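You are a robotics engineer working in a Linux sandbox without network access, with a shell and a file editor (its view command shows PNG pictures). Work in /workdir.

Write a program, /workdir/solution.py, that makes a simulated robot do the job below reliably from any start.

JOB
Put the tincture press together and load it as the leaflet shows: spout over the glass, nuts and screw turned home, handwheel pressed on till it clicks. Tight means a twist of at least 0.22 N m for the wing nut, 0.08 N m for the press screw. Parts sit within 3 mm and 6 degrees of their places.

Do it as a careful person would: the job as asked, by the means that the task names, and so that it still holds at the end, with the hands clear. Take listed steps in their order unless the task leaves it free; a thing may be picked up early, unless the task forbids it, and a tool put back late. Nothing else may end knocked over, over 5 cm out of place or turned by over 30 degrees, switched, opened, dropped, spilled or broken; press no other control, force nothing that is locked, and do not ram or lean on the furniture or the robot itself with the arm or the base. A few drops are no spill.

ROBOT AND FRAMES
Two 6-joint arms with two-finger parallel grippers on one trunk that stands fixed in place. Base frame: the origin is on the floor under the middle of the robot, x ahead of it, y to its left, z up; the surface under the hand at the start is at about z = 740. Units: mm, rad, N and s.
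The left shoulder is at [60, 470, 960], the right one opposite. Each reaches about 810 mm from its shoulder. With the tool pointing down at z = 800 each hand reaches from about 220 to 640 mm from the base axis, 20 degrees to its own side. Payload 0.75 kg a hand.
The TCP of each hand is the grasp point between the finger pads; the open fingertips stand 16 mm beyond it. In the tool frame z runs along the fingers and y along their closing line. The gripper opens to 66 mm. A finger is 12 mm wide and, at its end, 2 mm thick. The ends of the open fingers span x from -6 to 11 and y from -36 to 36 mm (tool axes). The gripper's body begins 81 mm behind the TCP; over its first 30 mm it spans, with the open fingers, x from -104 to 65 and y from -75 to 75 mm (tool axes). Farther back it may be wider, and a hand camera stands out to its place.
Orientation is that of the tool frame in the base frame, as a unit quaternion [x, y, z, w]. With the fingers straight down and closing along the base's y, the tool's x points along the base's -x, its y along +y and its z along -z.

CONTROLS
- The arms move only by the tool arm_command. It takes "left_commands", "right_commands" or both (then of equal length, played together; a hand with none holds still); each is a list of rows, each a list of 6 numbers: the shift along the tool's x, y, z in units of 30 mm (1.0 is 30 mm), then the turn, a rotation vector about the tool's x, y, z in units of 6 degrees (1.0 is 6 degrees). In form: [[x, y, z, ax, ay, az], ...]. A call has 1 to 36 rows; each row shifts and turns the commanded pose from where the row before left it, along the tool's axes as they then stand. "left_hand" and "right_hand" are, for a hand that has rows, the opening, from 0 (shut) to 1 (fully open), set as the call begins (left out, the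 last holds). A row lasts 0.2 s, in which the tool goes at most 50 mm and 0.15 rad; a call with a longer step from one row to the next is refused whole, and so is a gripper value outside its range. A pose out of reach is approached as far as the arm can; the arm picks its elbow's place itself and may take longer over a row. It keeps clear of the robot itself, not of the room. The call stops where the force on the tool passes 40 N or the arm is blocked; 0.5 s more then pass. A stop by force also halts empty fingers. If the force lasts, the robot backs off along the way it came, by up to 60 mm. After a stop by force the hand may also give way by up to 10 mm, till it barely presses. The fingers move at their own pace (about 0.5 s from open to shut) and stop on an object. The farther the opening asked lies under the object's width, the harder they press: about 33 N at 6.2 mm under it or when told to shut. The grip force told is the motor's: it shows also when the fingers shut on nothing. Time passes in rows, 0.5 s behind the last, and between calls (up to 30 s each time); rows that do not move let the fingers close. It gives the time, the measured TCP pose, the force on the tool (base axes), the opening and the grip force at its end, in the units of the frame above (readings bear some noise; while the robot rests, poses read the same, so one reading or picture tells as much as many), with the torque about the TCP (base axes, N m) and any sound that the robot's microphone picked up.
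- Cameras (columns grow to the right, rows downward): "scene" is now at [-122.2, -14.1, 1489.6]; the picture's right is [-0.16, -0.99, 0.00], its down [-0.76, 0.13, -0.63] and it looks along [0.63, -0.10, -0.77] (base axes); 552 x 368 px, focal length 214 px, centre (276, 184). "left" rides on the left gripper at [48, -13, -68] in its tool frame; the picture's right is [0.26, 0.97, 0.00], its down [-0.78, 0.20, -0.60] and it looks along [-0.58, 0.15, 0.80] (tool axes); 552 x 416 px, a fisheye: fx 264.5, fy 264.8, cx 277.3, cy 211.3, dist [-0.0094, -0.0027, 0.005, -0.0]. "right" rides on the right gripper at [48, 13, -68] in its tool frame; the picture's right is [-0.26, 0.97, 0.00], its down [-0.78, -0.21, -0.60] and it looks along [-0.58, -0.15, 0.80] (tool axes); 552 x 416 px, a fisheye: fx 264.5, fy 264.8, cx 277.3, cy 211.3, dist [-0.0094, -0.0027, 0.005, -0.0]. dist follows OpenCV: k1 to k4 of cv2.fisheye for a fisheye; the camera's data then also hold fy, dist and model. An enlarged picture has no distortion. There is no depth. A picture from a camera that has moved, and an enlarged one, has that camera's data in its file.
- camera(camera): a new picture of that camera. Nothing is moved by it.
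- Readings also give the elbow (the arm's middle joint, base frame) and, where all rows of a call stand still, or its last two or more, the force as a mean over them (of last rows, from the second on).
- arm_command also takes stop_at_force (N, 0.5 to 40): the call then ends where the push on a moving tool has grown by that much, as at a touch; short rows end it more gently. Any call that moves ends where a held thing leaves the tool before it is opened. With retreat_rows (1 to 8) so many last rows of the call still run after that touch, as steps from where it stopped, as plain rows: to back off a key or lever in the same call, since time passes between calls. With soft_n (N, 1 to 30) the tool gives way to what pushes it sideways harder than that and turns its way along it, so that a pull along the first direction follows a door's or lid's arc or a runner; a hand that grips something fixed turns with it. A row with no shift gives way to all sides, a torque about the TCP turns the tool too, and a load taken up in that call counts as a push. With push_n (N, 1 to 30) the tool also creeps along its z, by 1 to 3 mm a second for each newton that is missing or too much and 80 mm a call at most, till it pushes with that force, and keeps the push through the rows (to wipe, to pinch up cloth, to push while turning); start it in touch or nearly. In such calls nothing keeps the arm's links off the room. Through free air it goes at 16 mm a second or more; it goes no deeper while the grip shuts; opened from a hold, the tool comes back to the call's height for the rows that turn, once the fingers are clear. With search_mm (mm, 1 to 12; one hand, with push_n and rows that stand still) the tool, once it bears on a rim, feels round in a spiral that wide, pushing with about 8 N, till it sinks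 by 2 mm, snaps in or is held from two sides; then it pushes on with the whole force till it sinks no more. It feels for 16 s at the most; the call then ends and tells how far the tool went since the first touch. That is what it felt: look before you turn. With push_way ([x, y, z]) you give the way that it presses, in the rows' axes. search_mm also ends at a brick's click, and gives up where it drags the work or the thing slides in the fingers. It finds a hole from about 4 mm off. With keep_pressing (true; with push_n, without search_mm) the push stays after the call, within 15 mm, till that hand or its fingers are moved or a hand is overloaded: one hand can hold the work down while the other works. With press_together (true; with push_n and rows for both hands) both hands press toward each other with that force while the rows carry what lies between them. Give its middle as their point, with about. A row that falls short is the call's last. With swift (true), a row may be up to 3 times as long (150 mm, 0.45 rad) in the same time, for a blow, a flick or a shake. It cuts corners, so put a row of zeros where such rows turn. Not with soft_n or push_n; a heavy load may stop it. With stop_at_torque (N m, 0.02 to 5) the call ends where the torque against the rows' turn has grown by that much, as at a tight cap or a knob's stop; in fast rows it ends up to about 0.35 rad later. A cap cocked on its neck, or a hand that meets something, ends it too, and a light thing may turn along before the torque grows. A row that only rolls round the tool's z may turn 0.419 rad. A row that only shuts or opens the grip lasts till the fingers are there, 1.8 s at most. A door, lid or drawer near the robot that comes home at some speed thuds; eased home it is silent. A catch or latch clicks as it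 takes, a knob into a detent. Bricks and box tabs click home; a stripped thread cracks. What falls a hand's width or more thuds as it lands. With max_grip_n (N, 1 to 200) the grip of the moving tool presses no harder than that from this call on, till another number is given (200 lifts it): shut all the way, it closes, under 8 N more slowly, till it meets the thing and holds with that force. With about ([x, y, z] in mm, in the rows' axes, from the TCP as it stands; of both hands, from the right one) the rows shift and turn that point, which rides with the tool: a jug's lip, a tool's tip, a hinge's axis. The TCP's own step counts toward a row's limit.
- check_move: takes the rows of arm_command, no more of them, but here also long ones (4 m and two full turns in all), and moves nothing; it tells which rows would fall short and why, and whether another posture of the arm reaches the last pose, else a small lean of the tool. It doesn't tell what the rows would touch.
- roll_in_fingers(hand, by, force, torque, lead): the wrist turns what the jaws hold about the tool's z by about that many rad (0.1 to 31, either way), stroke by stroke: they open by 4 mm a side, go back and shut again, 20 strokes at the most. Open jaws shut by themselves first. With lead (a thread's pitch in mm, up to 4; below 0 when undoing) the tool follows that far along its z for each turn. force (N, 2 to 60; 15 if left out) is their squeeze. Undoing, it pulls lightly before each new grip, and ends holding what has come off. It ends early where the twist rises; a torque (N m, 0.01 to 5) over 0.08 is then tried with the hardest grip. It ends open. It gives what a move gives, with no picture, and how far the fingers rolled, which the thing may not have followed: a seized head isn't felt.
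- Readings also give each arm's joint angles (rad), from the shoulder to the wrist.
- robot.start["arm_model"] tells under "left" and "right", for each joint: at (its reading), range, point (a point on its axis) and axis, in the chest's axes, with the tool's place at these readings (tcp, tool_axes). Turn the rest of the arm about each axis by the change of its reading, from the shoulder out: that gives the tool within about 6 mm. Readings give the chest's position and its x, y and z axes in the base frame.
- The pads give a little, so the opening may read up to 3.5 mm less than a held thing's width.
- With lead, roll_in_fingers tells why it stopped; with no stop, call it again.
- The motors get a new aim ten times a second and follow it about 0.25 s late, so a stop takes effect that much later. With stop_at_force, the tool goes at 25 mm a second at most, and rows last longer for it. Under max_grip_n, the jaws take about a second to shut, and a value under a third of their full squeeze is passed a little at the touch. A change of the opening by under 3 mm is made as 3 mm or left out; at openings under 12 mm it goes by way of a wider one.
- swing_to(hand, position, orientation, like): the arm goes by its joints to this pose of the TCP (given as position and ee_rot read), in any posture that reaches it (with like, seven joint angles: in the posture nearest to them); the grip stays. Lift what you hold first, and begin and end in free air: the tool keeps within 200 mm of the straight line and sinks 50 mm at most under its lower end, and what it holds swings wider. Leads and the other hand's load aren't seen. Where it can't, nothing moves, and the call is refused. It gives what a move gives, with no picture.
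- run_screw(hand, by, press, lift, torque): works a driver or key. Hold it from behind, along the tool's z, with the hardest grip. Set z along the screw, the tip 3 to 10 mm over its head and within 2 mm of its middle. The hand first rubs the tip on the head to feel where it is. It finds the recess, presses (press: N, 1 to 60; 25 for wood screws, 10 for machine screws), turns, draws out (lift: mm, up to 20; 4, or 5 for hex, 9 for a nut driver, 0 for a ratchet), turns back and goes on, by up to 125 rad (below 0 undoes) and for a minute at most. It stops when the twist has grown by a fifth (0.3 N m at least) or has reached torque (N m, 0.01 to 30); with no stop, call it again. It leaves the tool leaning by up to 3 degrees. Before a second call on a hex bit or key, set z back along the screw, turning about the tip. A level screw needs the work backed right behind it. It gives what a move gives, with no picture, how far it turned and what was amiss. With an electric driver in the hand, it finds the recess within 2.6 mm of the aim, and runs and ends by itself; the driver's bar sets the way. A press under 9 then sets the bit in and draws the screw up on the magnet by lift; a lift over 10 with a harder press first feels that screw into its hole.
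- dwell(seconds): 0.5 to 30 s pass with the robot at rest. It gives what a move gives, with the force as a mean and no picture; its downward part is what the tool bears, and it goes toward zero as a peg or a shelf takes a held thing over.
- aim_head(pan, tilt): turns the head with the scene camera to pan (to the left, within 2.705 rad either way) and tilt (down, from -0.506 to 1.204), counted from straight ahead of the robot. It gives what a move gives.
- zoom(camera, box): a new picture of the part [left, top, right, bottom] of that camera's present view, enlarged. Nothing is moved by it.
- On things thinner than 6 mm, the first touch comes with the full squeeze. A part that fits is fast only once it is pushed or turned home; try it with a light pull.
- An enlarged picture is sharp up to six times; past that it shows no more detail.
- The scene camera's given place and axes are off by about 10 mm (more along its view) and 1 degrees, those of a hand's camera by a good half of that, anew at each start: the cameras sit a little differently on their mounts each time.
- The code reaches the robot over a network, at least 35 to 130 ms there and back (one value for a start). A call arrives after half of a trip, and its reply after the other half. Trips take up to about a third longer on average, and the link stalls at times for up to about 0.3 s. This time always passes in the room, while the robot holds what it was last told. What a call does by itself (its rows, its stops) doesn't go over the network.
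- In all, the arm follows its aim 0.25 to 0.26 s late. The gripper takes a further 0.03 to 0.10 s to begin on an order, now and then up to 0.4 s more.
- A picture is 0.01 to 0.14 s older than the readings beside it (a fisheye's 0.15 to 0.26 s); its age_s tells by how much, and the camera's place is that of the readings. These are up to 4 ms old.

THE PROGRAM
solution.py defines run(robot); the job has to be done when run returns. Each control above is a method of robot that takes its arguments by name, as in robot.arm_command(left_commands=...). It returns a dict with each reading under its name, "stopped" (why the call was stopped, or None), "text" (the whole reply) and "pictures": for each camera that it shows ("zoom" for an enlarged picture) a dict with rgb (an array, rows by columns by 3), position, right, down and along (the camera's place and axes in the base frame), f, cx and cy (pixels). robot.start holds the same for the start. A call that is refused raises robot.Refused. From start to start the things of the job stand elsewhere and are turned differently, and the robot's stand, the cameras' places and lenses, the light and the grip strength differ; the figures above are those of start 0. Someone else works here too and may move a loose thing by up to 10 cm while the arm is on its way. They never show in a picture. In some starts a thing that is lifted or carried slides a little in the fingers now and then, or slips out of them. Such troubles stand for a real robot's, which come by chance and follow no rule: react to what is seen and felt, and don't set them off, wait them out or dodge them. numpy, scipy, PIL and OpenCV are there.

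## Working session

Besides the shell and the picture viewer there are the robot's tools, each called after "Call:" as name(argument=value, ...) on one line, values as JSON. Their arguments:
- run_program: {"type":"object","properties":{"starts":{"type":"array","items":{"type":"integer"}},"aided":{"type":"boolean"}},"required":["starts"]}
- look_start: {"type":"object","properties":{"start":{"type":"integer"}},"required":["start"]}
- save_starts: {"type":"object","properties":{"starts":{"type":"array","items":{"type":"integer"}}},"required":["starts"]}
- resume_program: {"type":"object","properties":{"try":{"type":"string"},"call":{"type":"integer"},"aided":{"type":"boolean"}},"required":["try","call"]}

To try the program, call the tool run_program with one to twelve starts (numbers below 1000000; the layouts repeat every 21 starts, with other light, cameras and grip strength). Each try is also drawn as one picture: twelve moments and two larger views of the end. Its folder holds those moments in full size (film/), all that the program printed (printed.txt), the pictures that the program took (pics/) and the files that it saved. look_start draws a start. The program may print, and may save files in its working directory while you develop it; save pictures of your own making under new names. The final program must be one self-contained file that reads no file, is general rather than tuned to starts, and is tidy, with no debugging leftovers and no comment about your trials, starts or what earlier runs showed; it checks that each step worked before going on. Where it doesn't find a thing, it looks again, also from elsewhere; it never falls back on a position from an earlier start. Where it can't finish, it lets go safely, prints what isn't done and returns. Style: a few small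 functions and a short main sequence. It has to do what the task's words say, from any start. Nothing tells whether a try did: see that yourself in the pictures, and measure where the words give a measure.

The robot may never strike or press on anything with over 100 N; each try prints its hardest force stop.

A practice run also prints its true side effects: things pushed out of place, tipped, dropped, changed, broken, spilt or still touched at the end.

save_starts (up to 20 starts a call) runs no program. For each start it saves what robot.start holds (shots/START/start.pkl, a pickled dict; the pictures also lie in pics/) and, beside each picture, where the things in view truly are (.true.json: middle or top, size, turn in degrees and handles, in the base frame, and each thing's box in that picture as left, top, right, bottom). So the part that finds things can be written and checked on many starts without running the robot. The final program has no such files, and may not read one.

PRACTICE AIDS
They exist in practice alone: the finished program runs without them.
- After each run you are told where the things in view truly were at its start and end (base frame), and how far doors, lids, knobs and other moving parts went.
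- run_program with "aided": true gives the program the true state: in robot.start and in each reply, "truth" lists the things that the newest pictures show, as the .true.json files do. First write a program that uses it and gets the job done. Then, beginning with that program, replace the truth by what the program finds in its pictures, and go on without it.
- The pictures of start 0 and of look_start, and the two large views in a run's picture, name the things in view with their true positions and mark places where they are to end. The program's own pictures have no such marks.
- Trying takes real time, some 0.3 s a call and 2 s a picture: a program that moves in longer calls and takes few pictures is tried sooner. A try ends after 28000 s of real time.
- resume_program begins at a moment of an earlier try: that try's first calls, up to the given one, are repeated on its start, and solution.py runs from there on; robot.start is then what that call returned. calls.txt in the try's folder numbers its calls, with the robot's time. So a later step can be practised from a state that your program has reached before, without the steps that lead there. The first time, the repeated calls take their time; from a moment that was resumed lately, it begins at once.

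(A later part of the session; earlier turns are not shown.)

```bash
cd /workdir/src; cat 7_finding.py 8_bench.py
```

```text
# ---------------------------------------------------------------- finding things by their colour

# Logarithms of redness, yellowness and brightness against the table's wood, and the spread of the last.
COLOURS = {"wood": (0, 0, 0, 0.5), "bright": (-0.24, -0.25, 0.85, 0.45), "clear": (-0.2, -0.18, 0.55, 0.7),
           "dark": (-0.21, -0.25, -0.95, 0.45), "herb": (-0.17, 0.02, 0.85, 0.4), "pine": (-0.06, 0.1, 0.6, 0.35),
           "blue": (-0.45, -0.45, 0.5, 0.5), "green": (-0.62, 0.03, 0.45, 0.5), "red": (0.72, -0.13, -0.25, 0.5)}
WORKTOP = (MAP_X > 170) & (MAP_X < 720) & (abs(MAP_Y) < 780)


def likeness(view, colours):
    """For each of the colours, how much each pixel looks like it."""
    tones = np.log(cv2.GaussianBlur(view.rgb, (0, 0), 0.7) + 0.03) @ np.float32([[1, 0, 0], [-1, 1, 1], [0, -1, 0]])
    tones -= np.percentile(tones[::4, ::4], 88, (0, 1))
    for _ in range(3):
        wood = np.exp(-100 * (tones[..., 0] ** 2 + tones[..., 1] ** 2))
        tones -= np.tensordot(wood, tones) / wood.sum()
    tones[..., 2] -= cv2.blur(wood * tones[..., 2], (101, 101)) / (cv2.blur(wood, (101, 101)) + 0.01)
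    for *middle, spread in map(COLOURS.get, colours):
        yield np.exp(-0.5 * (tones - middle) ** 2 @ np.array([0.07 + 0.2 * norm(middle[:2])] * 2 + [spread]) ** -2)


def unhidden(view, things):
    """The pixels that neither the fingers nor the known things cover."""
    mask = cv2.circle(np.zeros(view.size[::-1], np.float32), view.centre.astype(int).tolist(), 258, 1, -1)
    bodies = [place(view.tool @ pose(y=side * view.gap / 2), finger.corners) for side, finger in zip((-1, 1), FINGERS)]
    bodies = [(body[:, None] + body).reshape(-1, 3) / 2 for body in bodies]
    for body in bodies + [place(T, solid.corners) for shape, T in things for solid in shape.solids]:
        cv2.fillConvexPoly(mask, cv2.convexHull(view.project(place(inv(view.pose), body)).astype(np.int32)), 0)
    return cv2.erode(mask, np.ones((5, 5)))


def from_above(views, colour, height, things=()):
    """Maps, at a height over the table, of where the views show a colour and where they show wood."""
    total = np.zeros((*MAP_SIZE, 3), np.float32) + [0, 0.005, 0.05]
    for view in views:
        X = place(inv(view.pose), np.dstack([MAP_X, MAP_Y, np.full(MAP_SIZE, TABLE + height)]))
        mask, pixels = unhidden(view, things), view.project(X)
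        layers = np.dstack([*likeness(view, (colour, "wood")), mask]) * mask[..., None]
        total += sample(layers, pixels) * (view.shows(pixels) * (400 / norm(X, axis=2)) ** 4)[..., None]
    for known, T in things:
        total[widen(np.uint8(footprint(place(T, known.corners))), 5) > 0] = 0, 0.8, 1
    return np.float32(total[..., 0] / total[..., 2]), np.float32(total[..., 1] / total[..., 2])


def table_top(views, corners):
    """A map of the distance inside the edge of the table that the corners lie on."""
    wood = cv2.morphologyEx(np.uint8(from_above(views, "wood", 0)[1] > 0.5), cv2.MORPH_OPEN, np.ones((9, 9)))
    patches = cv2.connectedComponents(wood)[1]
    table = np.isin(patches, patches[footprint(corners)]) & (wood > 0)
    top = footprint(np.c_[MAP_X[table], MAP_Y[table]])
    return depth_inside(top) - depth_inside(~top)


def herb_share(view, T):
    """How much of the bundle's top at T shows the colour of herbs."""
    points = np.vstack([circle(r, BUNDLE.height, n=r) for r in (8, 14, 19)])
    X = place(inv(view.pose) @ T, points)
    greenness = np.log(view.smooth(2)) @ np.float32([-2, 4, -2])
    herb = sample(greenness, view.project(X)[None])[0] > np.percentile(greenness, 30) + 0.14
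    seen = view.arm.clear(view, X, view.gap)
    return np.sum(seen & herb) / max(seen.sum(), 10)


def bare_on_top(view, T):
    """Whether the crossbar at T shows green where, if it lay right side up, its brass bushing would be."""
    body = place(T, BAR.solids[0].corners)
    top = pose(*body[:, :2].mean(0), body[:, 2].max(), heading(T))
    points = np.transpose(mesh((-10.5, -9, 9, 10.5), (-4, 0, 4), [0]))
    red, green, _ = sample(view.rgb, view.project(place(inv(view.pose) @ top, points))[None])[0].T
    return np.mean(green > 1.1 * red) > 0.85


def stencils(shape, T):
    """Filters for the shape's face less its border, and for the table round it."""
    def joined(masks):
        return np.float32(np.any(masks, 0)[100 - reach:101 + reach, 100 - reach:101 + reach])

    T, reach = pose(*MAP_CORNER + 200) @ T, int((shape.radius + 28) / CELL)
    tall = [solid for solid in shape.solids if place(T, solid.corners)[:, 2].max() > shape.face - 12]
    face = joined([covered(solid, T) for solid in tall])
    whole = joined([footprint(place(T, solid.corners)) for solid in shape.solids])
    border, ring = widen(face, 10) - widen(face, 2), widen(whole, 26) - widen(whole, 8)
    face *= 1 + 3 * widen(1 - face, 8)
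    return face / face.sum() - border / border.sum(), ring / ring.sum()


def guesses(views, shape, things, odds=WORKTOP, count=1):
    """The likeliest poses of a shape on the table. A search for several also heeds whatever is not wood."""
    colour, wood = from_above(views, shape.colour, shape.face, things)
    colour += 0.2 * (count > 1) * (1 - wood)
    yaws = around(max(int(shape.radius / 1.6), 16))
    turned = np.concatenate([pose(yaw=yaws if lean(rest) else shape.yaws(10 / shape.radius)) @ rest
                             for rest in shape.rests])
    merits, which = np.zeros(MAP_SIZE), np.zeros(MAP_SIZE, int)
    for k, (face, ring) in enumerate(stencils(shape, T) for T in turned):
        merit = cv2.filter2D(colour, -1, face) * cv2.filter2D(wood, -1, ring) * odds
        merits, which = np.maximum(merits, merit), np.where(merit > merits, k, which)
    for _ in range(count):
        best = np.unravel_index(merits.argmax(), MAP_SIZE)
        if merits[best] > 0.03:
            yield pose(MAP_X[best], MAP_Y[best], TABLE) @ turned[which[best]]
        merits *= np.hypot(MAP_X - MAP_X[best], MAP_Y - MAP_Y[best]) > shape.radius + 10


def rivals(shape, T):
    """The poses that a rough look cannot tell from T."""
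    middle, low = shape.middle(T), place(T, shape.corners)[:, 2].max() < TABLE + 45
    if shape is NUT and low:
        return np.concatenate([pose(*middle[:2, 3], TABLE, around(12)) @ rest for rest in NUT.rests])
    if shape in (BAR, BAR.fallen) and low:
        return pose(*middle[:2, 3], TABLE, heading(T)) @ [np.eye(4), ON_BACK, ON_SIDE, pose(yaw=PI) @ ON_SIDE]
    if shape is SCREW.fallen:
        return np.concatenate([middle @ pose(yaw=yaw) @ inv(middle) @ T @ pose(yaw=around(6)[:3]) for yaw in (0, PI)])
    return T @ pose(yaw=shape.yaws(PI / 8)) if shape in (NUT, SCREW) else [T]


# ---------------------------------------------------------------- the bench

@dataclass(eq=False)
class Part:
    kind: Shape
    seat: np.ndarray = None     # its place in the base's frame
    entry: float = 0            # how far above the seat it first meets what takes it
    drop: float = 0             # how far above the seat the fingers must let it go
    pitch: float = 0            # of its thread
    twist: float = 0            # at which it is tight, in N m
    pose: np.ndarray = None     # where in the room it was last
    lost: bool = True           # not known to lie there any more
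    mounted: bool = False
    not_at: list = field(default_factory=list)      # where it has been looked for in vain

    @property
    def shape(self):
        toppled = self.kind.fallen and self.pose is not None and lean(self.pose) > 0.5
        return self.kind.fallen if toppled else self.kind

    @property
    def corners(self):
        return place(self.pose, self.shape.corners)

    @property
    def seats(self):
        """The seat, turned in each of the ways that the part may go onto it."""
        return self.seat @ pose(yaw=around(24 if self.pitch else self.shape.turns or 24))


class Bench:
    """The arms and all that is known about the table."""

    def __init__(self, robot):
        self.arms = [Arm(robot, name) for name in ("left", "right")]
        self.base, self.holder = Part(BASE), Part(HOLDER)
        self.parts = [Part(GLASS, pose(0, GLASS_Y, 8), 3), Part(PAN, pose(0, AXIS_Y, 56), 4),
                      Part(DISC, pose(0, AXIS_Y, 60), 10), Part(SLEEVE, pose(0, AXIS_Y, 60), 10),
                      Part(BUNDLE, pose(0, AXIS_Y, 70), 55, 42), Part(PLATE, pose(0, AXIS_Y, 110), 15),
                      Part(BAR, pose(0, AXIS_Y, 175), 34),
                      *(Part(NUT, pose(x, AXIS_Y, 191), 18, 8, 1.25, 0.22) for x in POSTS),
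                      Part(SCREW, pose(0, AXIS_Y, 138), 59, 15, 3, 0.08), Part(WHEEL, pose(0, AXIS_Y, 240), 8, 3)]
        self.bar, self.screw, self.wheel = self.parts[6], self.parts[9], self.parts[10]
        self.everything = [self.base, self.holder] + self.parts
        self.beyond = np.full(MAP_SIZE, np.inf)     # the distance from the stretch of table that the parts lie on
        self.inside = np.zeros(MAP_SIZE)            # the distance inside the table's edge
        self.sightings, self.bases, self.hold = [], [], None
        self.holder_shift = np.zeros(2)

    @property
    def corners(self):
        return np.vstack([part.corners for part in self.everything if not part.lost])

    def things(self, *without):
        return [(part.shape, part.pose) for part in self.everything if not part.lost and part not in without]

    def put(self, part, T):
        """Note where a part is; what is mounted on the base goes with the base."""
        for other in self.parts:
            if other.mounted and part is self.base:
                other.pose = T @ inv(part.pose) @ other.pose
        part.pose, part.lost = T, False

    def terrain(self, *without):
        """A lost part is still steered clear of where it last was."""
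        without += (self.hold.part,) if self.hold else ()
        return Terrain([(part.shape, part.pose) for part in self.everything
                        if part.pose is not None and part not in without], self.beyond)

    def mark_out(self):
        """Note the stretch of table that the things lie on, short of the leaflet behind."""
        low, high = self.corners.min(0), self.corners.max(0)
        stretch = footprint(np.vstack([self.corners, rectangle(0, min(high[0], 520), low[1], high[1], 0)]))
        self.beyond = depth_inside(~stretch | (self.inside < 25))

    def shun(self):
        """Remember that something went wrong in the arms' present postures."""
        for arm in self.arms:
            arm.misses.append(arm.planned)

    def from_shoulders(self, points):
        return norm(points[..., None, :2] - [arm.shoulder[:2] for arm in self.arms], axis=-1)

    def travel(self, arm, goal):
        """Take the tool to a pose in free air; the other arm makes way first."""
        for other in self.arms:
            if other is not arm:
                self.park(other)
        self.swing(arm, goal)

    def swing(self, arm, goal):
        load = self.hold.load if self.hold and self.hold.arm is arm else np.zeros((0, 3))
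        arm.fly(arm.rows(self.terrain().route(arm, goal, load), 40))
        arm.learn(0.6)

    def park(self, arm):
        home = pose(285, -470 * arm.side, 1080, 0, PI)
        if norm(arm.tool[:3, 3] - home[:3, 3]) > 30:
            self.swing(arm, home)

    def vantages(self, arm, point, far, steep, count=3000):
        """Joint angles, with their costs, from which the camera sees a point from the given range of distances."""
        def draw(low, high):
            return RANDOM.uniform(low, high, count)

        cameras = (pose(*point, draw(-PI, PI), PI - steep * np.sqrt(draw(0, 1)))
                   @ pose(z=-draw(*far), yaw=draw(-PI, PI)) @ pose(pitch=draw(-0.2, 0.2), roll=draw(-0.45, -0.05)))
        q = arm.inverse(cameras @ inv(arm.camera))
        q = q[arm.allows(q, 0.05)][:600]
        tools = arm.forward(q) if len(q) else np.zeros((0, 4, 4))
        return q, (self.terrain().crowding(arm, q, WIDEST, drop=15) + 20 * np.maximum(PI - lean(tools) - 0.9, 0)
                   + arm.misgivings(tools))

    def go_over(self, point, far, steep, arms):
        """Bring one of the cameras to where it looks down on a point; gives its arm."""
        options = []
        for arm in arms:
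            q, costs = self.vantages(arm, point, far, steep)
            if len(q):
                cameras = arm.forward(q) @ arm.camera
                costs += (norm(cameras[:, :3, 3] - point, axis=1) / 2 + norm(cameras[:, :2, 3] - point[:2], axis=1)
                          + 20 * abs(q - arm.joints).max(1) + 400 * cameras[:, 2, 2]) / 20
                options.append((costs.min(), arm, q[costs.argmin()]))
        cost, arm, q = min(options, key=lambda option: option[0], default=(np.inf, None, None))
        if not np.isfinite(cost):
            raise Setback("no camera can get a view there")
        self.travel(arm, arm.forward(q))
        return arm

    def survey_views(self):
        return [self.go_over(np.array([x, -arm.side * y, TABLE]), (340, 460), 0.6, [arm]).look()
                for arm in self.arms for x, y in ((300, 480), (520, 420), (560, 120), (300, 130))]

    def views_round(self, T):
        """Two wide views, from different sides, of the table under a pose."""
        middle = np.r_[np.clip(T[:2, 3], (260, -600), (560, 600)), TABLE]
        return [self.go_over(middle + [0, y, 0], (320, 460), 0.7, self.arms).look() for y in (-70, 70)]

    def find_fingers(self, views):
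        """Fix each camera's place on its hand by where it sees the open fingers."""
        for arm in self.arms:
            seen = [inv(view.pose) @ fit(view, OPEN_FINGERS, view.tool, [6, 4, 7, 0, 0, 0], axes=view.tool)[0]
                    for view in views if view.arm is arm]
            arm.fingers_seen = np.median(seen, 0)
            arm.mount_error[:3] = -(arm.mount @ arm.fingers_seen)[:3, 3]

    def sight_base(self, count):
        """Look at the base from postures that differ widely, and calibrate the arms on it."""
        def fit_all(T, doubt):
            return [fit(view, BASE, T, doubt * np.array([18, 18, 12, 0.035, 0.035, 0.05]), self.things(self.base),
                        windows=(3, 3, 2, 1.5, 1, 1, 1)) for view in views]

        views, bases = [], self.bases + [self.base.pose]
        for arm in self.arms:
            used = [view.read for view, _, _ in self.sightings if view.arm is arm] + [arm.read]
            q, costs = self.vantages(arm, self.base.pose[:3, 3] + [0, 0, 80], (260, 480), 1.0, 6000)
            far = norm(arm.forward(q)[:, :3, 3] - self.base.pose[:3, 3], axis=1)
            for _ in range(count):
                novelty = norm((q[:, None] - used) * [1, 1, 1, 1.5, 1.5, 0.5], axis=2).min(1)
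                used.append(q[np.argmax(novelty - far / 300 - costs / 5)])
                self.travel(arm, arm.forward(used[-1]))
                views.append(arm.look(BASE, self.base.pose))
        if not self.bases:
            both_ways = bases[-1], bases[-1] @ ABOUT_FACE
            bases[-1] = max(both_ways, key=lambda T: sum(support for _, support in fit_all(T, 1.4)))
        for doubt in (0.3,) if self.bases else (1.4, 1, 0.4):
            fits = fit_all(bases[-1], doubt)
            found = [(view, inv(view.pose) @ T, len(self.bases))
                     for view, (T, support) in zip(views, fits) if support > 0.65]
            note("sight", np.array([support for _, support in fits]) * 100)
            if len(found) < count:
                raise Setback("the base could not be measured")
            calibrate(self.arms, self.sightings + found, bases)
        self.sightings, self.bases = self.sightings + found, bases
        self.put(self.base, bases[-1])


def measure(bench, view, part, starts, doubt):
    """Fit a part to a view from each of the starting poses and note the best; gives how far the part has moved."""
    def plausible(T):
        if part is bench.bar and len(starts) > 1:
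            return lean(T) < 0.5 or bare_on_top(view, T)
        return all(norm((T - at)[:3, 3]) > 18 for other, at in others if other is shape)

    shape, whole, windows = part.shape, [part], (2, 1.5, 1, 0.6, 0.6)
    if part is bench.base:
        shape, whole = (FRAME, [part, bench.bar]) if bench.bar.mounted else (BASE, whole)
        windows = (3, 2, 1.5, 1, 1)
    others = bench.things(*whole) + ([(bench.hold.shape, bench.hold.pose)] if bench.hold else [])
    fits = [fit(view, shape, T, [*doubt[:5], max(doubt[5], 0.2 * (lean(T) > 0.5))], others, windows=windows)
            for T in starts]
    T, support = max(((T, support * plausible(T)) for T, support in fits), key=lambda found: found[1])
    if shape is BUNDLE:
        T = part.pose if part.mounted else T    # the sleeve hides its outline, and leaves it no other place
        support = herb_share(view, T)
    note("measure", part.shape.name, view.arm.name, "%.2f" % support, untwist(inv(part.pose) @ T) * DEG, np.sort([f[1] * 100 for f in fits])[::-1][1:6] if len(fits) > 1 else "")
    if shape is NUT and abs(lean(T) - PI / 2) < 0.27:
        T = min(NUT.middle(T) @ pose(z=-8.5) @ ROLLED, key=lambda rest: apart(rest, T))
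    shift = apart(T, part.pose)
    needed = shape.support
    if shift < 4 and len(starts) == 1:
        needed -= 0.1
    elif shape is NUT:      # so small that it finds some edges anywhere
        needed = 0.62 if lean(T) > 0.5 else 0.55 if len(starts) > 1 else needed
    if support < needed:
        part.lost = True
        raise Setback(f"the {part.shape.name} is not where it was")
    bench.put(part, T)
    return shift


def locate(bench, arm, part, turned=False):
    """Measure a part's pose from where the hand is, also if it may have turned or tipped."""
    doubt = [4, 4, 3, 0.008, 0.008, 0.02] if part is bench.base else [6, 6, 4, 0.015, 0.015, 0]
    starts = rivals(part.shape, part.pose) if turned else [part.pose]
    return measure(bench, arm.look(part.shape, part.pose), part, starts, doubt)


def inspect(bench, part, guess):
    """Go and see whether a part lies at about the guessed pose."""
    bench.put(part, guess)
    try:
        arm = bench.go_over(part.shape.middle(guess)[:3, 3], (170 + part.shape.height, 450), 0.8, bench.arms)
        if part.mounted:
            locate(bench, arm, bench.base)
        view = arm.look(part.shape, part.pose)
        doubt = [7, 7, 3, 0.008, 0.008, 0.06 * (part.shape.turns > 0)]
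        measure(bench, view, part, rivals(part.shape, part.pose), doubt)
        measure(bench, view, part, [part.pose], [2, 2, 2, 0.01, 0.01, 0])
    except Setback:
        part.lost = True
        bench.shun()
    return not part.lost


def odds_for(bench, part):
    """A map of how likely a lost part is to lie at each place."""
    odds = WORKTOP * np.where((bench.beyond < 120) & (bench.inside > 12), 1, 0.25)
    for T in part.not_at:
        odds[np.hypot(MAP_X - T[0, 3], MAP_Y - T[1, 3]) < 25] *= 0.7
    return odds


def places_to_look(bench, part):
    """Where a lost part may be: at its last place, on a seat that it fell onto, near by, or anywhere on the table."""
    last = part.pose
    yield from [last] * (3 if part.mounted else 1)
    if part in bench.parts and not part.mounted and norm((bench.base.pose @ part.seat - last)[:2, 3]) < 15:
        part.mounted = True
        yield bench.base.pose @ pose(z=part.drop * (part.shape is not BUNDLE)) @ part.seat
    part.mounted, shape = False, part.kind
    if part is bench.screw:
        find(bench, bench.holder)
        yield bench.holder.pose @ pose(z=8)
        shape = SCREW.fallen
    yield from guesses(bench.views_round(last), shape, bench.things(part), odds_for(bench, part), 2)
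    yield from guesses(bench.survey_views(), shape, bench.things(part), odds_for(bench, part), 4)


def find(bench, part):
    last = part.pose
    for guess in places_to_look(bench, part):
        if part is bench.base and np.cos(heading(inv(last) @ guess)) < 0:
            guess = guess @ ABOUT_FACE
        if inspect(bench, part, guess):
            return part.not_at.clear()
        part.not_at.append(guess)
    part.pose = last
    raise Setback(f"the {part.shape.name} cannot be found")


def find_lost(bench):
    for part in bench.everything:
        if part.lost:
            find(bench, part)


def survey(bench):
    """Look the table over, calibrate the arms on the base and find every part."""
    views = bench.survey_views()
    bench.find_fingers(views)
    clearest_first = [BASE, BAR, WHEEL, HOLDER, SCREW, PAN, SLEEVE, DISC, BUNDLE, PLATE, NUT, GLASS]
    for part in sorted(bench.everything, key=lambda part: clearest_first.index(part.shape)):
        if part is bench.screw:
            bench.put(part, bench.holder.pose @ pose(z=8))
            continue
        guess = next(guesses(views, part.shape, bench.things(part)), None)
        if guess is None:
            raise Setback(f"the {part.shape.name} is not in view")
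        bench.put(part, guess)
        if part is bench.base:
            bench.sight_base(5)
    for part in sorted(bench.everything[1:], key=lambda part: -part.pose[1, 3]):
        inspect(bench, part, part.pose)
    bench.inside = table_top(views, bench.corners)
    bench.mark_out()
    with suppress(Setback):
        find_lost(bench)
        bench.mark_out()
```

```bash
cd /workdir/src; cat 9_handling.py 9t_threads.py
```

```text
# ---------------------------------------------------------------- picking and placing

HOVER, RELAY = 45, 25      # the height to look from; the cost of setting a part down on the way
IN_HAND = np.array([2.5, 0.7, 2.5, 0.025, 0.06, 0.02])


def efforts(arm, grasps, places, terrain, rise=HOVER + 5):
    """The cost of holding a part at each of the places by each of the grasps; infinite where the arm cannot."""
    tools = places[:, None] @ np.array([grasp.tool for grasp in grasps])
    openings = np.broadcast_to([grasp.opening for grasp in grasps], tools.shape[:2])
    tilt, costs = PI - lean(tools), np.full(tools.shape[:2], np.inf)
    q, above = arm.inverse(tools), arm.inverse(pose(z=rise) @ tools)
    able = (tilt < 0.95) & arm.allows(q, 0.07) & arm.allows(above, 0.03) & (abs(q - above).max(-1) < 1)
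    costs[able] = (12 * tilt[able] + 25 * np.maximum(1.0 - above[able, 2], 0) + 20 * np.maximum(0.65 - q[able, 4], 0)
                   + 4 * ~arm.allows(q[able], 0.18) + arm.misgivings(tools[able])
                   + terrain.crowding(arm, q[able], openings[able]))
    hidden = np.maximum(-arm.side * inv(np.array([grasp.tool for grasp in grasps]))[:, 1, 3], 0)     # behind a finger
    costs += np.minimum(hidden / 7, 7) + [grasp.risk if grasp.firm else 8 for grasp in grasps]
    slant = lean(places)[:, None]
    return costs + np.where(slant < 1, 30 * slant**2, 150 * abs(tools[..., 2, 1]))


def free_spots(shape, room, count):
    """Poses on the table in which a shape can be set down, by a map of the room that there is round each place."""
    x, y = (RANDOM.permutation(np.argwhere(room > 30))[:20 * count] * CELL + MAP_CORNER).T
    spots = pose(x, y, TABLE, RANDOM.uniform(-PI, PI, len(x))) @ RANDOM.choice(shape.rests + shape.leans, len(x))
    return spots[room[cells(place(spots, shape.cloud))].min(1) > 20][:count]


def plan_carry(bench, part, goals, firm, later=0, limit=np.inf):
    """The first carry on the cheapest way to one of the goals, each of which may cost something later.

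    Gives the arm, the grasp, the place and whether that is a goal.
    """
    shape, terrain = part.shape, bench.terrain(part)
    shared = np.hypot(MAP_X - 60, abs(MAP_Y) + 470) < 720
    near = np.hypot(MAP_X - part.pose[0, 3], MAP_Y - part.pose[1, 3]) < 200
    places = np.concatenate([[part.pose], goals])
    costs = np.array([efforts(arm, shape.grasps, places, terrain) for arm in bench.arms])
    costs[:, 1:, [firm and not grasp.firm for grasp in shape.grasps]] = np.inf
    for relays in range(3):
        is_goal = np.arange(1, len(places)) <= len(goals)
        to_go = np.full(len(is_goal), np.inf)
        to_go[is_goal] = later
        for _ in range(3):
            holding = (costs[:, 1:] + to_go[:, None]).min(1, keepdims=True)
            to_go = np.where(is_goal, to_go, (costs[:, 1:] + holding).min((0, 2)) + RELAY)
        far = norm((places[1:] - part.pose)[:, :3, 3], axis=1)
        total = costs[:, :1] + costs[:, 1:] + to_go[:, None] + np.outer(far, [grasp.toll for grasp in shape.grasps])
        if total.min() - np.min(later) < (35, 100, np.inf)[relays] or relays == 2 or shape is SCREW:
            break
        count = 14000 * 3**relays // len(shape.grasps)
        spots = np.concatenate([free_spots(shape, terrain.free * shared, count),
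                                free_spots(shape, terrain.free * near, count // 2)])
        places = np.concatenate([places, spots])
        costs = np.hstack([costs, [efforts(arm, shape.grasps, spots, terrain) for arm in bench.arms]])
    if total.min() >= limit:
        raise OutOfReach(f"no hand can take the {shape.name} there")
    a, n, g = np.unravel_index(total.argmin(), total.shape)
    note("plan", shape.name, bench.arms[a].name, part.pose[:2, 3], "goal" if is_goal[n] else "", places[n + 1][:3, 3], "cost %.0f+%.0f+%.0f" % (costs[a, 0, g], costs[a, n + 1, g], to_go[n]), "tilt %.2f" % (PI - lean(part.pose @ shape.grasps[g].tool)))
    return bench.arms[a], shape.grasps[g], places[n + 1], is_goal[n]


class Hold:
    """A part in a hand."""

    def __init__(self, arm, part, grasp):
        self.arm, self.part, self.grasp, self.shape, self.origin = arm, part, grasp, part.shape, part.pose
        found = inv(arm.tool) @ part.pose
        self.in_tool = pose(y=-(found @ grasp.tool)[1, 3]) @ found      # the fingers centre it

    @property
    def pose(self):
        return self.arm.tool @ self.in_tool

    @property
    def load(self):
        return place(self.in_tool, self.shape.cloud)

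    def see(self):
        """Measure how the part sits between the fingers; whether it was found there."""
        view, pads = self.arm.look(self.shape, self.pose), self.arm.tool @ pose(z=8)
        rigid = self.shape is not BUNDLE    # the bundle hangs upright, and its outline is too rough to tell more
        T, support = fit(view, self.shape, self.pose, IN_HAND * np.repeat([1, rigid], 3), axes=pads)
        to_beat = support + 0.1 * (support > 0.55)
        for swing in (0, -0.3, 0.3, -0.6, 0.6) if rigid and support < 0.8 else ():
            swung = pads @ pose(pitch=swing) @ inv(pads) @ self.pose
            other, share = fit(view, self.shape, swung, 3 * IN_HAND, axes=pads)
            merit = share - norm(((inv(other) - inv(self.pose)) @ pads)[:3, 3]) / 100
            if merit > to_beat:
                T, support, to_beat = other, share, merit
        note("hand", self.shape.name, "%.2f" % support, "gap", self.arm.gap, untwist(inv(view.tool) @ T @ self.grasp.tool) * DEG)
        if support >= self.shape.support - 0.1:
            self.in_tool = inv(view.tool) @ T
        return support >= self.shape.support - 0.1 or not rigid

    def efforts(self, places, terrain):
        as_held = Grasp(inv(self.in_tool), self.grasp.width, self.grasp.opening)
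        return efforts(self.arm, [as_held], places, terrain)[:, 0]

    def check(self, bench, goal):
        """Make sure that the part is held, and not so askew that the hand cannot take it to the goal."""
        if not (-6 < self.arm.gap - self.grasp.width < 3 and self.see()):
            raise Setback(f"the {self.shape.name} is not in the hand as it should be")
        if apart(self.in_tool @ self.grasp.tool, np.eye(4)) > 9 and self.efforts(goal[None], bench.terrain())[0] > 60:
            raise Setback(f"the {self.shape.name} has slid in the hand")


def approach(bench, arm, part, grasp):
    """Bring the open fingers round a part, aiming by the camera. They do not follow the roll of a lying nut."""
    def aim():
        return part.shape.middle(part.pose) @ from_middle if rolls else part.pose @ grasp.tool

    rolls = part.shape is NUT and lean(part.pose) > 1
    from_middle = inv(part.shape.middle(part.pose)) @ part.pose @ grasp.tool
    if abs(arm.gap - grasp.opening) > 3:
        arm.grip(grasp.opening)
    bench.travel(arm, pose(z=HOVER) @ aim())
    locate(bench, arm, part)
    for _ in range(3):
        tips = place(aim(), FINGER_POINTS)[:, 2].min()
        arm.settle(pose(z=np.clip(part.corners[:, 2].max() + 6 - tips, 10, HOVER)) @ aim(), 1.3)
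        if locate(bench, arm, part) < 1.5:
            break
    arm.glide(aim())
    note("at", untwist(inv(aim()) @ arm.tool) * DEG, arm.force)
    if arm.stopped or arm.tool[2, 3] - arm.planned[2, 3] + arm.force[2] > 15:
        raise Setback(f"the fingers did not get round the {part.shape.name}")


def pick(bench, arm, part, grasp):
    approach(bench, arm, part, grasp)
    for _ in range(3):
        arm.grip(0, grasp.squeeze)
        if arm.gap < grasp.width + 3:
            break
        arm.glide(pose(z=1.5) @ arm.planned)    # a gentle grip does not shut while the fingertips rub on the table
    bench.hold, part.lost, part.mounted = Hold(arm, part, grasp), True, False
    arm.glide(pose(z=HOVER) @ arm.planned, 10)


def release(arm, opening, rise=HOVER):
    """Take the strain off the arm, open the fingers and lift them."""
    arm.glide(arm.tool)
    arm.grip(opening)
    arm.glide(pose(z=rise) @ arm.planned)


def let_go(bench):
    hold, bench.hold = bench.hold, None
    bench.put(hold.part, hold.pose)
    release(hold.arm, hold.grasp.opening)


def lower(hold, goal, entry, drop=0):
    """Take the tool down to a goal in stages, feeling for the way in where the part stands on an edge."""
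    def height():
        return arm.tool[2, 3] - goal[2, 3]

    arm, meant, in_vain = hold.arm, goal[:2, 3], 0
    for _ in range(int(entry - drop) // 10 + 3):
        depth = max(height() - 11, drop - 2.5)
        arm.glide(pose(z=depth) @ goal, 5)
        reached = height()
        note("depth", depth.__round__(1), (arm.tool - goal)[:3, 3], arm.force)
        if reached > max(depth + 3.5, drop + 2.6) and hold.shape is not BUNDLE:
            arm.push(6, search_mm=5)
            note("search", (arm.tool - goal)[:3, 3], arm.force, arm.reply["text"].split("first touch")[-1][:22])
            in_vain += height() > max(reached - 3, drop + 4.5)
            goal = pose(*np.clip((arm.tool - goal)[:2, 3], -3.5, 3.5)) @ goal
        if norm(arm.tool[:2, 3] - meant) > 8 or in_vain == 2:
            break
        if height() < drop + 4.5 and depth < drop:
            return
    raise Setback(f"the {hold.shape.name} does not go down")


def set_down(bench, spot):
    """Stand the held part on the table, or the screw in its holder."""
    hold, entry = bench.hold, 32 * (bench.hold.shape is SCREW)
    bench.travel(hold.arm, pose(z=entry + 25) @ spot @ inv(hold.in_tool))
    hold.see()
    if entry:
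        with suppress(Setback):
            locate(bench, hold.arm, bench.holder)
            spot = pose(*(bench.holder.pose - spot)[:2, 3]) @ spot
    hold.arm.settle(pose(z=entry + 10) @ spot @ inv(hold.in_tool), 1.5)
    if entry:
        lower(hold, spot @ inv(hold.in_tool), entry)
    else:
        hold.arm.glide(pose(z=-3.5) @ spot @ inv(hold.in_tool), 5)
    let_go(bench)
    hold.part.pose = pose(*(hold.part.pose - spot)[:2, 3]) @ spot
    locate(bench, hold.arm, hold.part, turned=hold.part is not bench.bar)


def put_aside(bench):
    """Set down what is held, at a place that suits the way it now sits in the fingers."""
    hold, terrain = bench.hold, bench.terrain()
    spots = np.concatenate([[hold.origin], free_spots(hold.shape, terrain.free, 1500 * (hold.shape is not SCREW))])
    costs = hold.efforts(spots, terrain) + norm((spots - hold.origin)[:, :3, 3], axis=1) / 30 + 10 * (lean(spots) > 1)
    set_down(bench, spots[costs.argmin()])


def fetch(bench, part, goals, firm, later=0, limit=np.inf):
    """Get the part into a hand that can hold it at one of the goals; gives that goal."""
    for relays in range(6):
        arm, grasp, spot, is_goal = plan_carry(bench, part, goals, firm, later, np.inf if relays else limit)
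        pick(bench, arm, part, grasp)
        bench.hold.check(bench, spot)
        if is_goal:
            return spot
        set_down(bench, spot)
    raise Setback(f"the {part.shape.name} does not get to its place")


def align(bench, seat, height):
    """Hold the part just over its seat, by what the camera shows of both; gives the tool's pose at the seat."""
    def over(z):
        return bench.base.pose @ pose(z=z) @ seat @ inv(hold.in_tool)

    hold = bench.hold
    bench.travel(hold.arm, over(height + 14))
    for turn in range(4):
        hold.check(bench, bench.base.pose @ pose(z=hold.part.drop) @ seat)
        locate(bench, hold.arm, bench.base)
        note("off", untwist(inv(bench.base.pose @ pose(z=height) @ seat) @ hold.pose) * DEG)
        if turn and apart(hold.arm.tool, over(height)) < 1.3:
            break
        hold.arm.settle(over(height))
    return over(0)


def sits(bench, part, slack=0):
    """Whether the part is on its seat, or at most `slack` above it."""
    off = inv(bench.base.pose @ part.seat) @ part.pose
    turns = 0 if part.pitch else part.shape.turns
    turn = abs(np.angle(np.exp(1j * heading(off) * turns))) / max(turns, 1)
    errors = np.array([norm(part.shape.middle(off)[:2, 3]), max(off[2, 3] - slack, -off[2, 3] - 4), lean(off), turn])
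    note("SITS", part.shape.name, errors * [1, 1, 57.3, 57.3], off[2, 3].round(1))
    return np.all(errors < np.array([3.5, 2.7, min(2.2 / part.shape.radius, 0.09), 0.065]))


def seated(bench, part, slack=0):
    """Like `sits`, but a part on the press that seems to be off is measured again from elsewhere."""
    if part.mounted and not sits(bench, part, slack):
        bench.shun()
        find(bench, part)
    return sits(bench, part, slack)


def put_on(bench, part):
    """Take a part to the press and lower it onto its seat."""
    make_room(bench, part, [], bench.base.pose)
    goal = fetch(bench, part, bench.base.pose @ pose(z=part.drop) @ part.seats, True)
    arm, seat = bench.hold.arm, pose(z=-part.drop) @ inv(bench.base.pose) @ goal
    checkpoint(bench, part.shape.name + " held")
    lower(bench.hold, align(bench, seat, part.entry + 4), part.entry, part.drop)
    let_go(bench)
    part.pose, part.mounted = bench.base.pose @ seat if part.shape is BUNDLE else part.pose, True
    locate(bench, arm, bench.base)
    locate(bench, arm, part)


# ---------------------------------------------------------------- turning and pressing

def take_upright(bench, arms, part, grasps):
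    """Bring one of the hands straight down round a part, with room for its wrist to roll both ways."""
    grasps = [grasp for grasp in grasps if lean(grasp.tool) > PI - 0.01]
    tools = part.pose @ np.array([grasp.tool for grasp in grasps])
    costs = np.array([efforts(arm, grasps, part.pose[None], bench.terrain(part), 25)[0]
                      + 20 * abs(arm.side * arm.inverse(tools)[:, 5] + 0.8) for arm in arms])
    if not np.isfinite(costs.min()):
        raise Setback(f"no hand can turn the {part.shape.name}")
    a, g = np.unravel_index(costs.argmin(), costs.shape)
    approach(bench, arms[a], part, grasps[g])
    return arms[a], grasps[g]


def tighten(arm, wanted, angle):
    """Turn on in small steps; whether the wrist's reading rose well past the wanted twist or stayed past it."""
    felt = [0, 0]
    for _ in range(int(angle / 0.02)):
        arm.send(np.vstack([arm.roll(0.02), np.zeros((2, 6))]))
        tell(arm, np.eye(4), "more")
        felt.append(arm.torque)
        if max(np.mean(felt[-3:]), felt[-1] - 0.08) >= wanted:
            return True
    return False


def run_down(bench, arm, part, grasp):
    """Turn a part down its thread in half turns, following its lead, until it bears; gives the wrist's friction."""
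    friction = [0.1]
    for stroke in range(int(2 * part.drop / part.pitch) + 8):
        angle, to_go = max(2 - arm.side * arm.plan[5], 0.1), (part.pose - bench.base.pose @ part.seat)[2, 3]
        depth, share = np.clip(angle / (2 * PI) * part.pitch + (stroke == 0), 0, max(to_go, 0)), np.linspace(0, 1, 9)
        rows = arm.rows(arm.inverse(arm.planned @ pose(z=share * depth, yaw=share * angle)), turn=0.14)
        arm.clasp()
        stopped = not arm.send(rows, stop_at_torque=0.15)
        tell(arm, bench.base.pose @ part.seat @ grasp.tool, "turn %d" % stroke)
        bears = stopped and tighten(arm, 0.15 + np.median(friction), 0.4)
        turned = heading(inv(part.pose) @ arm.tool @ inv(grasp.tool))
        part.pose = part.pose @ pose(z=-to_go if bears else -depth, yaw=turned)
        if bears:
            return np.median(friction)
        if abs(arm.gap - grasp.width) > 5:
            part.lost = True
            raise Setback(f"the {part.shape.name} has slipped between the fingers")
        arm.send(np.vstack([np.zeros(6), arm.roll(-PI)]), grasp.opening)
        friction.append(abs(arm.torque))
        if apart(arm.tool, arm.planned) > 1.5:
            arm.settle(arm.planned)
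    raise Setback(f"the {part.shape.name} does not come tight")


def turn_home(bench, part):
    """Screw a part tight. A nut's wings slip between the pads at a high twist, so it is finished by its hub."""
    on_axis = [Grasp(pose(*-grasp.tool[:2, 3]) @ grasp.tool, grasp.width, grasp.opening)
               for grasp in part.shape.grasps if grasp.firm]
    arm, grasp = take_upright(bench, bench.arms, part, on_axis)
    friction = run_down(bench, arm, part, grasp)
    if part.shape is NUT:
        release(arm, grasp.opening)
        arm, grasp = take_upright(bench, [arm], part, grasps(0, 8, around(2), 2.5, 17, 40))
        arm.clasp()
        if not tighten(arm, part.twist + 0.2 + friction, 1.8):
            part.lost = True
            raise Setback("the wing nut is not tight")
    release(arm, grasp.opening)
    locate(bench, arm, bench.base)
    locate(bench, arm, part, turned=True)


def read_square(bench):
    """Turn the handwheel's seat to the screw's square, once two looks in a row agree on it."""
    screw, wheel = bench.screw, bench.wheel
    for _ in range(4):
        before = screw.pose
        if inspect(bench, screw, before) and np.cos(4 * heading(inv(before) @ screw.pose)) > 0.85:
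            wheel.seat = pose(*wheel.seat[:3, 3], heading(inv(bench.base.pose) @ screw.pose))
            return
        bench.shun()
    raise Setback("the screw's square cannot be made out")


def press_home(bench, part):
    """Press on the handwheel's hub with the shut fingertips until it clicks."""
    tips = grasps(0, part.shape.height, ANY_WAY, part.shape.height, 0, 0, (0, 0.15))
    costs = np.array([efforts(arm, tips, part.pose[None], bench.terrain(part), 25)[0] for arm in bench.arms])
    a, g = np.unravel_index(costs.argmin(), costs.shape)
    arm, tool = bench.arms[a], tips[g].tool
    bench.travel(arm, pose(z=25) @ part.pose @ tool)
    locate(bench, arm, part)
    arm.grip(0)
    arm.settle(pose(z=8) @ part.pose @ tool, 1.5)
    arm.glide(part.pose @ tool, 5)
    for force in (18, 24, 30, 30):
        if not any(hand.heard_snap for hand in bench.arms) and norm((arm.tool - part.pose @ tool)[:3, 3]) < 6:
            arm.push(force)
            tell(arm, part.pose @ tool, "press %d" % force)
    release(arm, 0)
    arm.grip(WIDEST)
    if not any(hand.heard_snap for hand in bench.arms):
        raise Setback("the handwheel does not click")
```

```bash
cd /workdir; cat src/9s_base.py; cat dev/t27.py; cat dev/t64.py; cat dev/t66.py; cat dev/ed.py; cat nn.sh
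```

```text
# ---------------------------------------------------------------- sliding the base within reach

WORKED_AT = np.array([(0, AXIS_Y, 0), (POSTS[0], AXIS_Y, 0), (POSTS[1], AXIS_Y, 0), (0, GLASS_Y, 0)])
UPRIGHT_REACH = np.array([525, 540, 540, 575])      # of a hand that points down at each of those points
BALANCE, SPREAD = np.array([0, 15, 0]), 85          # the middle and the radius of the base's friction on the table


@dataclass(eq=False)
class Pull:
    """A straight pull at one of the posts, and the poses that the base passes through."""
    cost: float
    arm: Arm
    post: np.ndarray
    shift: np.ndarray
    path: np.ndarray


def track(bases, point):
    return place(bases, point[None])[..., 0, :2]


def shortfall(bench, bases):
    """For each pose of the base, by how much the arms fall short of the work on it."""
    far = bench.from_shoulders(place(bases, WORKED_AT))
    screw = np.maximum(far[..., 0, :] - 650, bench.from_shoulders(bench.screw.pose[:3, 3]) - 700).min(-1)
    return np.maximum((far.min(-1) - UPRIGHT_REACH).max(-1), screw)


def slides(start, post, shifts, count=12):
    """The poses that the base passes through, trailing like a cart, as its post is pulled by each of the shifts."""
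    yaws, lever = [np.full(len(shifts), heading(start))], complex(*(post - BALANCE)[:2])
    for _ in range(count):
        across = np.imag(np.conj(lever * np.exp(1j * yaws[-1])) * (shifts @ [1, 1j]))
        yaws.append(yaws[-1] + across / count / (SPREAD**2 + abs(lever) ** 2))
    line = track(start, post) + shifts[:, None] * np.linspace(0, 1, count + 1)[:, None]
    return pose(line[..., 0], line[..., 1], TABLE, np.transpose(yaws)) @ pose(*-post)


def gaps(paths, part):
    """How far the base's foot keeps from a part at each pose of the paths."""
    outline = np.vstack([part.shape.corners[::2], part.shape.edges[::8, :3]])
    return (abs(place(inv(paths) @ part.pose, outline)[..., :2]) - [100, 86]).max(-1).min(-1)


def margins(bench, bases):
    """How far the base's foot keeps inside the table's edge at each of the poses."""
    return bench.inside[cells(place(bases, rectangle(-100, 100, -86, 86, 0)))].min(-1)


def in_the_way(paths, part):
    """For each path, by how much it comes too near to a part."""
    gap = gaps(paths, part)
    return (np.minimum(gap[..., :1] - 3 + 2.5 * np.arange(gap.shape[-1]), 22) - gap).max(-1).clip(0, None)


def strain(arm, post, paths):
    """What each path asks of an arm, which is weak about its shoulder's upright axis."""
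    out, runs = (track(paths, post) - arm.shoulder[:2]) @ [1, 1j], np.diff(track(paths, BALANCE) @ [1, 1j])
    drags = runs / np.hypot(abs(runs), SPREAD * np.diff(np.unwrap(heading(paths))))
    lever = abs(np.imag(np.conj(out[:, 1:]) * drags)).max(1) * 1.1**arm.stalls
    return np.where((lever < 425) & (abs(out).max(1) < 790), 0.6 * np.maximum(lever - 330, 0), np.inf)


def pulls(bench, start, slack):
    """The pulls that spare the holder, keep to the table and end at most `slack` short of the arms' reach."""
    for post in WORKED_AT[1:3]:
        shifts = np.transpose(mesh(np.arange(220, 640, 20), np.arange(-360, 420, 20))) - track(start, post)
        paths = slides(start, post, shifts)
        keep = (norm(shifts, axis=1) > 15) & (shortfall(bench, paths[:, -1]) < slack)
        if not keep.any():
            continue
        shifts, paths = shifts[keep], paths[keep]
        gap, margin = gaps(paths, bench.holder), margins(bench, paths)
        safe = np.all((gap >= np.minimum(gap[:, :1] - 0.5, 10)) & (margin >= np.minimum(margin[:, :1], -10)), 1)
        pushed = shifts @ unit(start[:2, :3] @ post) < -0.85 * norm(shifts, axis=1)     # it may then swing either way
        costs = (RELAY + 0.03 * norm(shifts, axis=1) + 10 * abs(heading(inv(start) @ paths[:, -1])) + 40 * pushed
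                 + 3 * in_the_way(paths, bench.holder) + 2 * np.maximum(25 - margin[:, -1], 0))
        for arm in bench.arms:
            totals = np.where(safe, costs + strain(arm, post, paths), np.inf)
            yield from (Pull(totals[n], arm, post, shifts[n], paths[n]) for n in np.flatnonzero(totals < np.inf))


def rated(bench, courses):
    """Each course of pulls with its cost, that of clearing its way and that of working where it ends."""
    if not courses:
        return []
    paths = np.array([np.concatenate([pull.path for pull in course]) for course in courses])
    short, centre = shortfall(bench, paths[:, -1]), bench.from_shoulders(track(paths[:, -1], WORKED_AT[0]))
    costs = np.array([sum(pull.cost for pull in course) for course in courses])
    costs += 2 * np.maximum(short + 28, 0) + 300 * (short > -5)
    for part in bench.parts:
        far = bench.from_shoulders(part.pose[:3, 3])
        stretch = 0.15 * (np.maximum(centre - 560, 0) + np.maximum(far - 560, 0)).min(1)
        if part is bench.screw:
            costs += 3 * stretch
        else:
            costs += np.where(in_the_way(paths, part), RELAY, np.minimum(stretch, RELAY))
    return sorted(zip(costs, courses), key=lambda option: option[0])


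def post_grasp(bench, pull):
    """The cost and the grasp with which the arm keeps the most room all through a pull."""
    grips = np.split(np.array(BASE.grasps), 2)[int(pull.post[0] > 0)]
    fixed = [(HOLDER, bench.holder.pose), (SCREW, bench.screw.pose)]
    terrains = (Terrain([(BASE, T)] + fixed, bench.beyond) for T in pull.path[::6])
    costs = np.max([efforts(pull.arm, grips, pose(*share * pull.shift) @ pull.path[:1], terrain)[0]
                    for share, terrain in zip((0, 0.5, 1), terrains)], 0)
    return costs.min(), grips[costs.argmin()]


def plan_slide(bench):
    """The best course of one or two pulls."""
    options = rated(bench, [[pull] for pull in pulls(bench, bench.base.pose, np.inf)])
    stops = {(*(first.path[-1, :2, 3] // 60), heading(first.path[-1]) // 0.8): first for _, (first,) in options[::-1]}
    for first in stops.values():
        options += rated(bench, [[first, pull] for pull in pulls(bench, first.path[-1], -5)])[:3]
    best, grasp_cost = (np.inf, None), lru_cache(None)(lambda pull: post_grasp(bench, pull)[0])
    for cost, course in sorted(options, key=lambda option: option[0])[:200]:
        if cost + 15 > best[0]:
            break
        cost, end = cost + sum(map(grasp_cost, course)), course[-1].path[-1]
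        if cost < best[0] and (shortfall(bench, end) > 0 or outlook(bench, bench.screw, end) < 60):
            best = cost, course
            note("slide", "%.0f" % cost, *[(p.arm.name[0], "%.0f+%.0f" % (p.cost, grasp_cost(p)), p.shift.round().tolist()) for p in course], end[:2, 3], "turn %.0f" % (57.3 * heading(inv(bench.base.pose) @ end)), "short %.0f" % shortfall(bench, end))
    if best[1] is None:
        raise Setback("no hand can slide the base within reach")
    return best[1]


def clear_way(bench, path):
    """Move the parts that lie in the base's path, or that no hand could take to the press at its end."""
    one, other = (part for part in bench.parts if part.shape is NUT)
    if (one.pose - other.pose)[1, 3] * (path[-1] @ (one.seat - other.seat))[1, 3] < 0:
        one.seat, other.seat = other.seat, one.seat
    swept = [(BASE, T) for T in path] + [(FRAME, path[-1])]
    for part in bench.parts:
        staying = np.inf if in_the_way(path, part) else min(outlook(bench, part, path[-1]), 100)
        if staying > 60 and part is not bench.screw:
            make_room(bench, part, swept, path[-1])
            set_aside(bench, part, swept, path[-1], staying)


def slide(bench, pull):
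    """Pull the base by a post; stop short if it is about to leave the table or to push something."""
    base, arm, post, grasp = bench.base, pull.arm, pull.post, post_grasp(bench, pull)[1]
    from_tool = (base.pose @ (pose(*post) - grasp.tool))[:2, 3]
    pushed = [part for part in bench.parts if part is not bench.screw and in_the_way(pull.path, part)]

    def safe(ahead):
        guess = slides(base.pose, post, np.array([arm.tool[:2, 3] + from_tool - track(base.pose, post)]))[0, -1]
        T, support = fit(arm.look(), BASE, guess, [6, 6, 3, 0.02, 0.02, 0.1],
                         axes=guess @ pose(*post), windows=(3, 2, 1.5))
        base.pose = pose(*T[:2, 3], TABLE, heading(T)) if support > BASE.support else guess
        step = slides(base.pose, post, ahead[None])[0, ::12]
        now, then = np.transpose([margins(bench, step) + 25]
                                 + [gaps(step, part) for part in bench.everything[1:] if part not in pushed])
        note("track", "%.2f" % support, untwist(inv(guess) @ T) * DEG, now.min().round(), then.min().round())
        return np.all(then > np.minimum(now - 1, 4))

    drag(bench, arm, base, grasp, pull.shift, safe)
    for part in bench.everything:
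        part.lost = part is base or part in pushed or gaps(base.pose, part) < 10
    find_lost(bench)
    note("SLID", untwist(inv(pull.path[-1]) @ bench.base.pose) * DEG, "short %.0f" % shortfall(bench, bench.base.pose), "margin", margins(bench, base.pose))


def bring_base_near(bench):
    """Slide the base to where upright hands reach its studs and its screw."""
    for _ in range(10):
        if shortfall(bench, bench.base.pose) <= 0 and outlook(bench, bench.screw, bench.base.pose) < 90:
            bench.sight_base(3)
            return clear_way(bench, bench.base.pose[None])
        course = plan_slide(bench)
        clear_way(bench, np.concatenate([pull.path for pull in course]))
        checkpoint(bench, "slide")
        slide(bench, course[0])
    raise Setback("the base does not come within reach")


from data import *
LINES=[]
S.note=lambda *a: LINES.append(' '.join(str(np.round(x) if isinstance(x,np.ndarray) else x) for x in a))
def pick(b,arm,part,grasp): b.held=part; b.hold=types.SimpleNamespace(part=part,check=lambda *a:0)
def set_down(b,spot): b.put(b.held,pose(*spot[:2,3],TABLE,heading(spot)) if lean(spot)<1 else spot); b.hold=None
def slide(b,pull): b.put(b.base,pull.path[-1]); PATHS.append(pull.path)
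S.pick,S.set_down,S.slide=pick,set_down,slide; S.drag=S.approach=S.release=S.Arm.grip=S.Arm.glide=lambda *a:0; S.locate=lambda *a:0; S.Bench.sight_base=lambda *a:0
for s in map(int,sys.argv[1:]):
    b=true_bench(s); LINES.clear(); PATHS=[]; t0=time.time()
    missing=[p.shape.name for p in b.everything if p.lost]; b.parts=[p for p in b.parts if not p.lost]; before=b.things(); msg='ok'
    if sum(p.shape is NUT for p in b.parts)<2:
        n=[p for p in b.everything if p.shape is NUT and p.lost]
        for k,p in enumerate(n):
            b.put(p,free_spots(NUT,b.terrain().free,1)[0]); b.parts.insert(len(b.parts)-2,p)
    try:
        S.bring_base_near(b); after=b.things(); n0=len(LINES); t1=time.time()
        for part in b.parts:
            S.make_room(b,part,[],b.base.pose); goal=S.fetch(b,part,b.base.pose@pose(z=part.drop)@part.seats,True); b.put(part,pose(z=-part.drop*(not part.pitch))@goal); part.mounted=True; b.hold=None
            if part.pitch: part.pose=pose(z=-part.drop)@goal
    except Setback as e: msg=str(e); after=b.things(); n0=len(LINES); t1=time.time()
    print(s,msg,missing,'%.0f+%.0fs'%(t1-t0,time.time()-t1),'aside',sum(l.startswith('plan') for l in LINES[:n0]),'carries',len(LINES)-n0,'slides',len(PATHS),[l for l in LINES if l.startswith('plan holder')],[l for l in LINES if l.startswith('slide')][-1:],flush=True)
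    pickle.dump(([(k.name,T) for k,T in before],[(k.name,T) for k,T in after],PATHS,list(LINES)),open('/tmp/plan%d.pkl'%s,'wb'))
from data import *
S.note=lambda *a:None
def replay(run,check,calls):
    b,get=run_views(run); st=pickle.load(open('/workdir/runs/%s/state.pkl'%run,'rb'))['checks'][check]
    b2=load_bench(run,check); h=b2.hold
    for first,rest in calls:
        for sign in (1,-1):
            h.in_tool=inv(h.grasp.tool); out=[]
            for c in [first]+rest:
                v=get(c); h.arm=v.arm; v.arm.look=lambda *a:v; h.see()
                out.append(untwist(h.in_tool@h.grasp.tool)*DEG)
            break
        print(run); print(np.array(out))
import re
def grasp_like(run,call,opts): pass
for run,calls in (('050_start260',[(474,[476,480,483])]),('050_start265',[(468,[471,477,483,486])])):
    b,get=run_views(run)
    for first,rest in calls:
        v=get(first); arm=v.arm
        best=max(((fit(v,PAN,v.tool@inv(g.tool),IN_HAND,axes=v.tool@pose(z=8))[1],k) for k,g in enumerate(PAN.grasps) if abs(g.tool[2,2]+np.cos(float(sys.argv[1+(run[-1]=='5')])))<.01 and k%1==0 and abs(heading(g.tool)%(PI))<9 and k in np.flatnonzero([True]*len(PAN.grasps))[::1] and abs(g.tool[1,3]+44)<6)),default=None)
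        g=PAN.grasps[best[1]]; part=b.parts[1]; part.pose=v.tool@inv(g.tool); h=Hold(arm,part,g); out=[]
        for c in [first]+rest:
            v=get(c); arm.look=lambda *a:v; h.see(); out.append(untwist(h.in_tool@g.tool)*DEG)
        print(run,best); print(np.array(out))
from data import *
import re
rows=[]
for R in sorted(glob.glob('/workdir/runs/050_start*')+glob.glob('/workdir/runs/049_start*')+['/workdir/runs/045_start76']):
    run=R.split('/')[-1]; log=pickle.load(open(R+'/log.pkl','rb')); w=pickle.load(open(R+'/state.pkl','rb')); ch=w['checks']
    slid=[int(l.split()[0]) for l in open(R+'/notes.txt') if ' post ' in l and l.split()[2].startswith('1')]
    for check,lo,hi in (('surveyed',1,min(slid+[ch['step2']['call']])-12),('step2',ch['step2']['call'],len(log))):
        b=load_bench(run,check); tops=place(b.base.pose,np.array([[x,AXIS_Y,z] for x in POSTS for z in (207,190,175)]))
        for i in range(lo,hi):
            n,kw,o=log[i]
            if n!='arm_command': continue
            a=b.arms['right_commands' in kw]; a.take(o)
            P=place(inv(a.elbow(a.joints)),tops); d=np.hypot(np.hypot(P[:,0],P[:,1]),np.maximum(P[:,2]-300,0)); k=d.argmin()
            H=place(inv(a.tool),tops); H=H[(H[:,2]<-140)]; dh=np.hypot(H[:,0],H[:,1]) if len(H) else np.array([999])
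            if d[k]<62: rows.append((d[k],run,i,P[k].round(),dh.min().round(),H[dh.argmin()].round() if len(H) else '',a.force))
seen=set()
for r in sorted(rows,key=lambda r:r[0]):
    key=(r[1],r[2]//15)
    if key not in seen: seen.add(key); print('%.0f'%r[0],*r[1:])
def sub(f,a,b,n=1):
    f='/workdir/src/'+f if '/' not in f else '/workdir/'+f
    s=open(f).read(); assert s.count(a)>=1,(f,a); open(f,'w').write(s.replace(a,b) if n==0 else s.replace(a,b,n))
def cut(f,a,b,new):
    f='/workdir/src/'+f; s=open(f).read(); i=s.index(a); j=s.index(b,i) if b else len(s); open(f,'w').write(s[:i]+new+s[j:])
#!/bin/bash
# nn.sh run [from to] : outline of the notes, or all of them between two calls
f=/workdir/runs/$1/notes.txt
if [ -z "$2" ]; then grep -E "^[0-9]+ (plan|SETBACK|SLID|slid|post|search|CHECKPOINT step)|Error" $f | grep -v "CHECK" | cut -c1-${W:-130}; else awk -v a=$2 -v b=$3 '$1>=a && $1<=b' $f | grep -v CHECKPOINT | cut -c1-${W:-150}; fi
```

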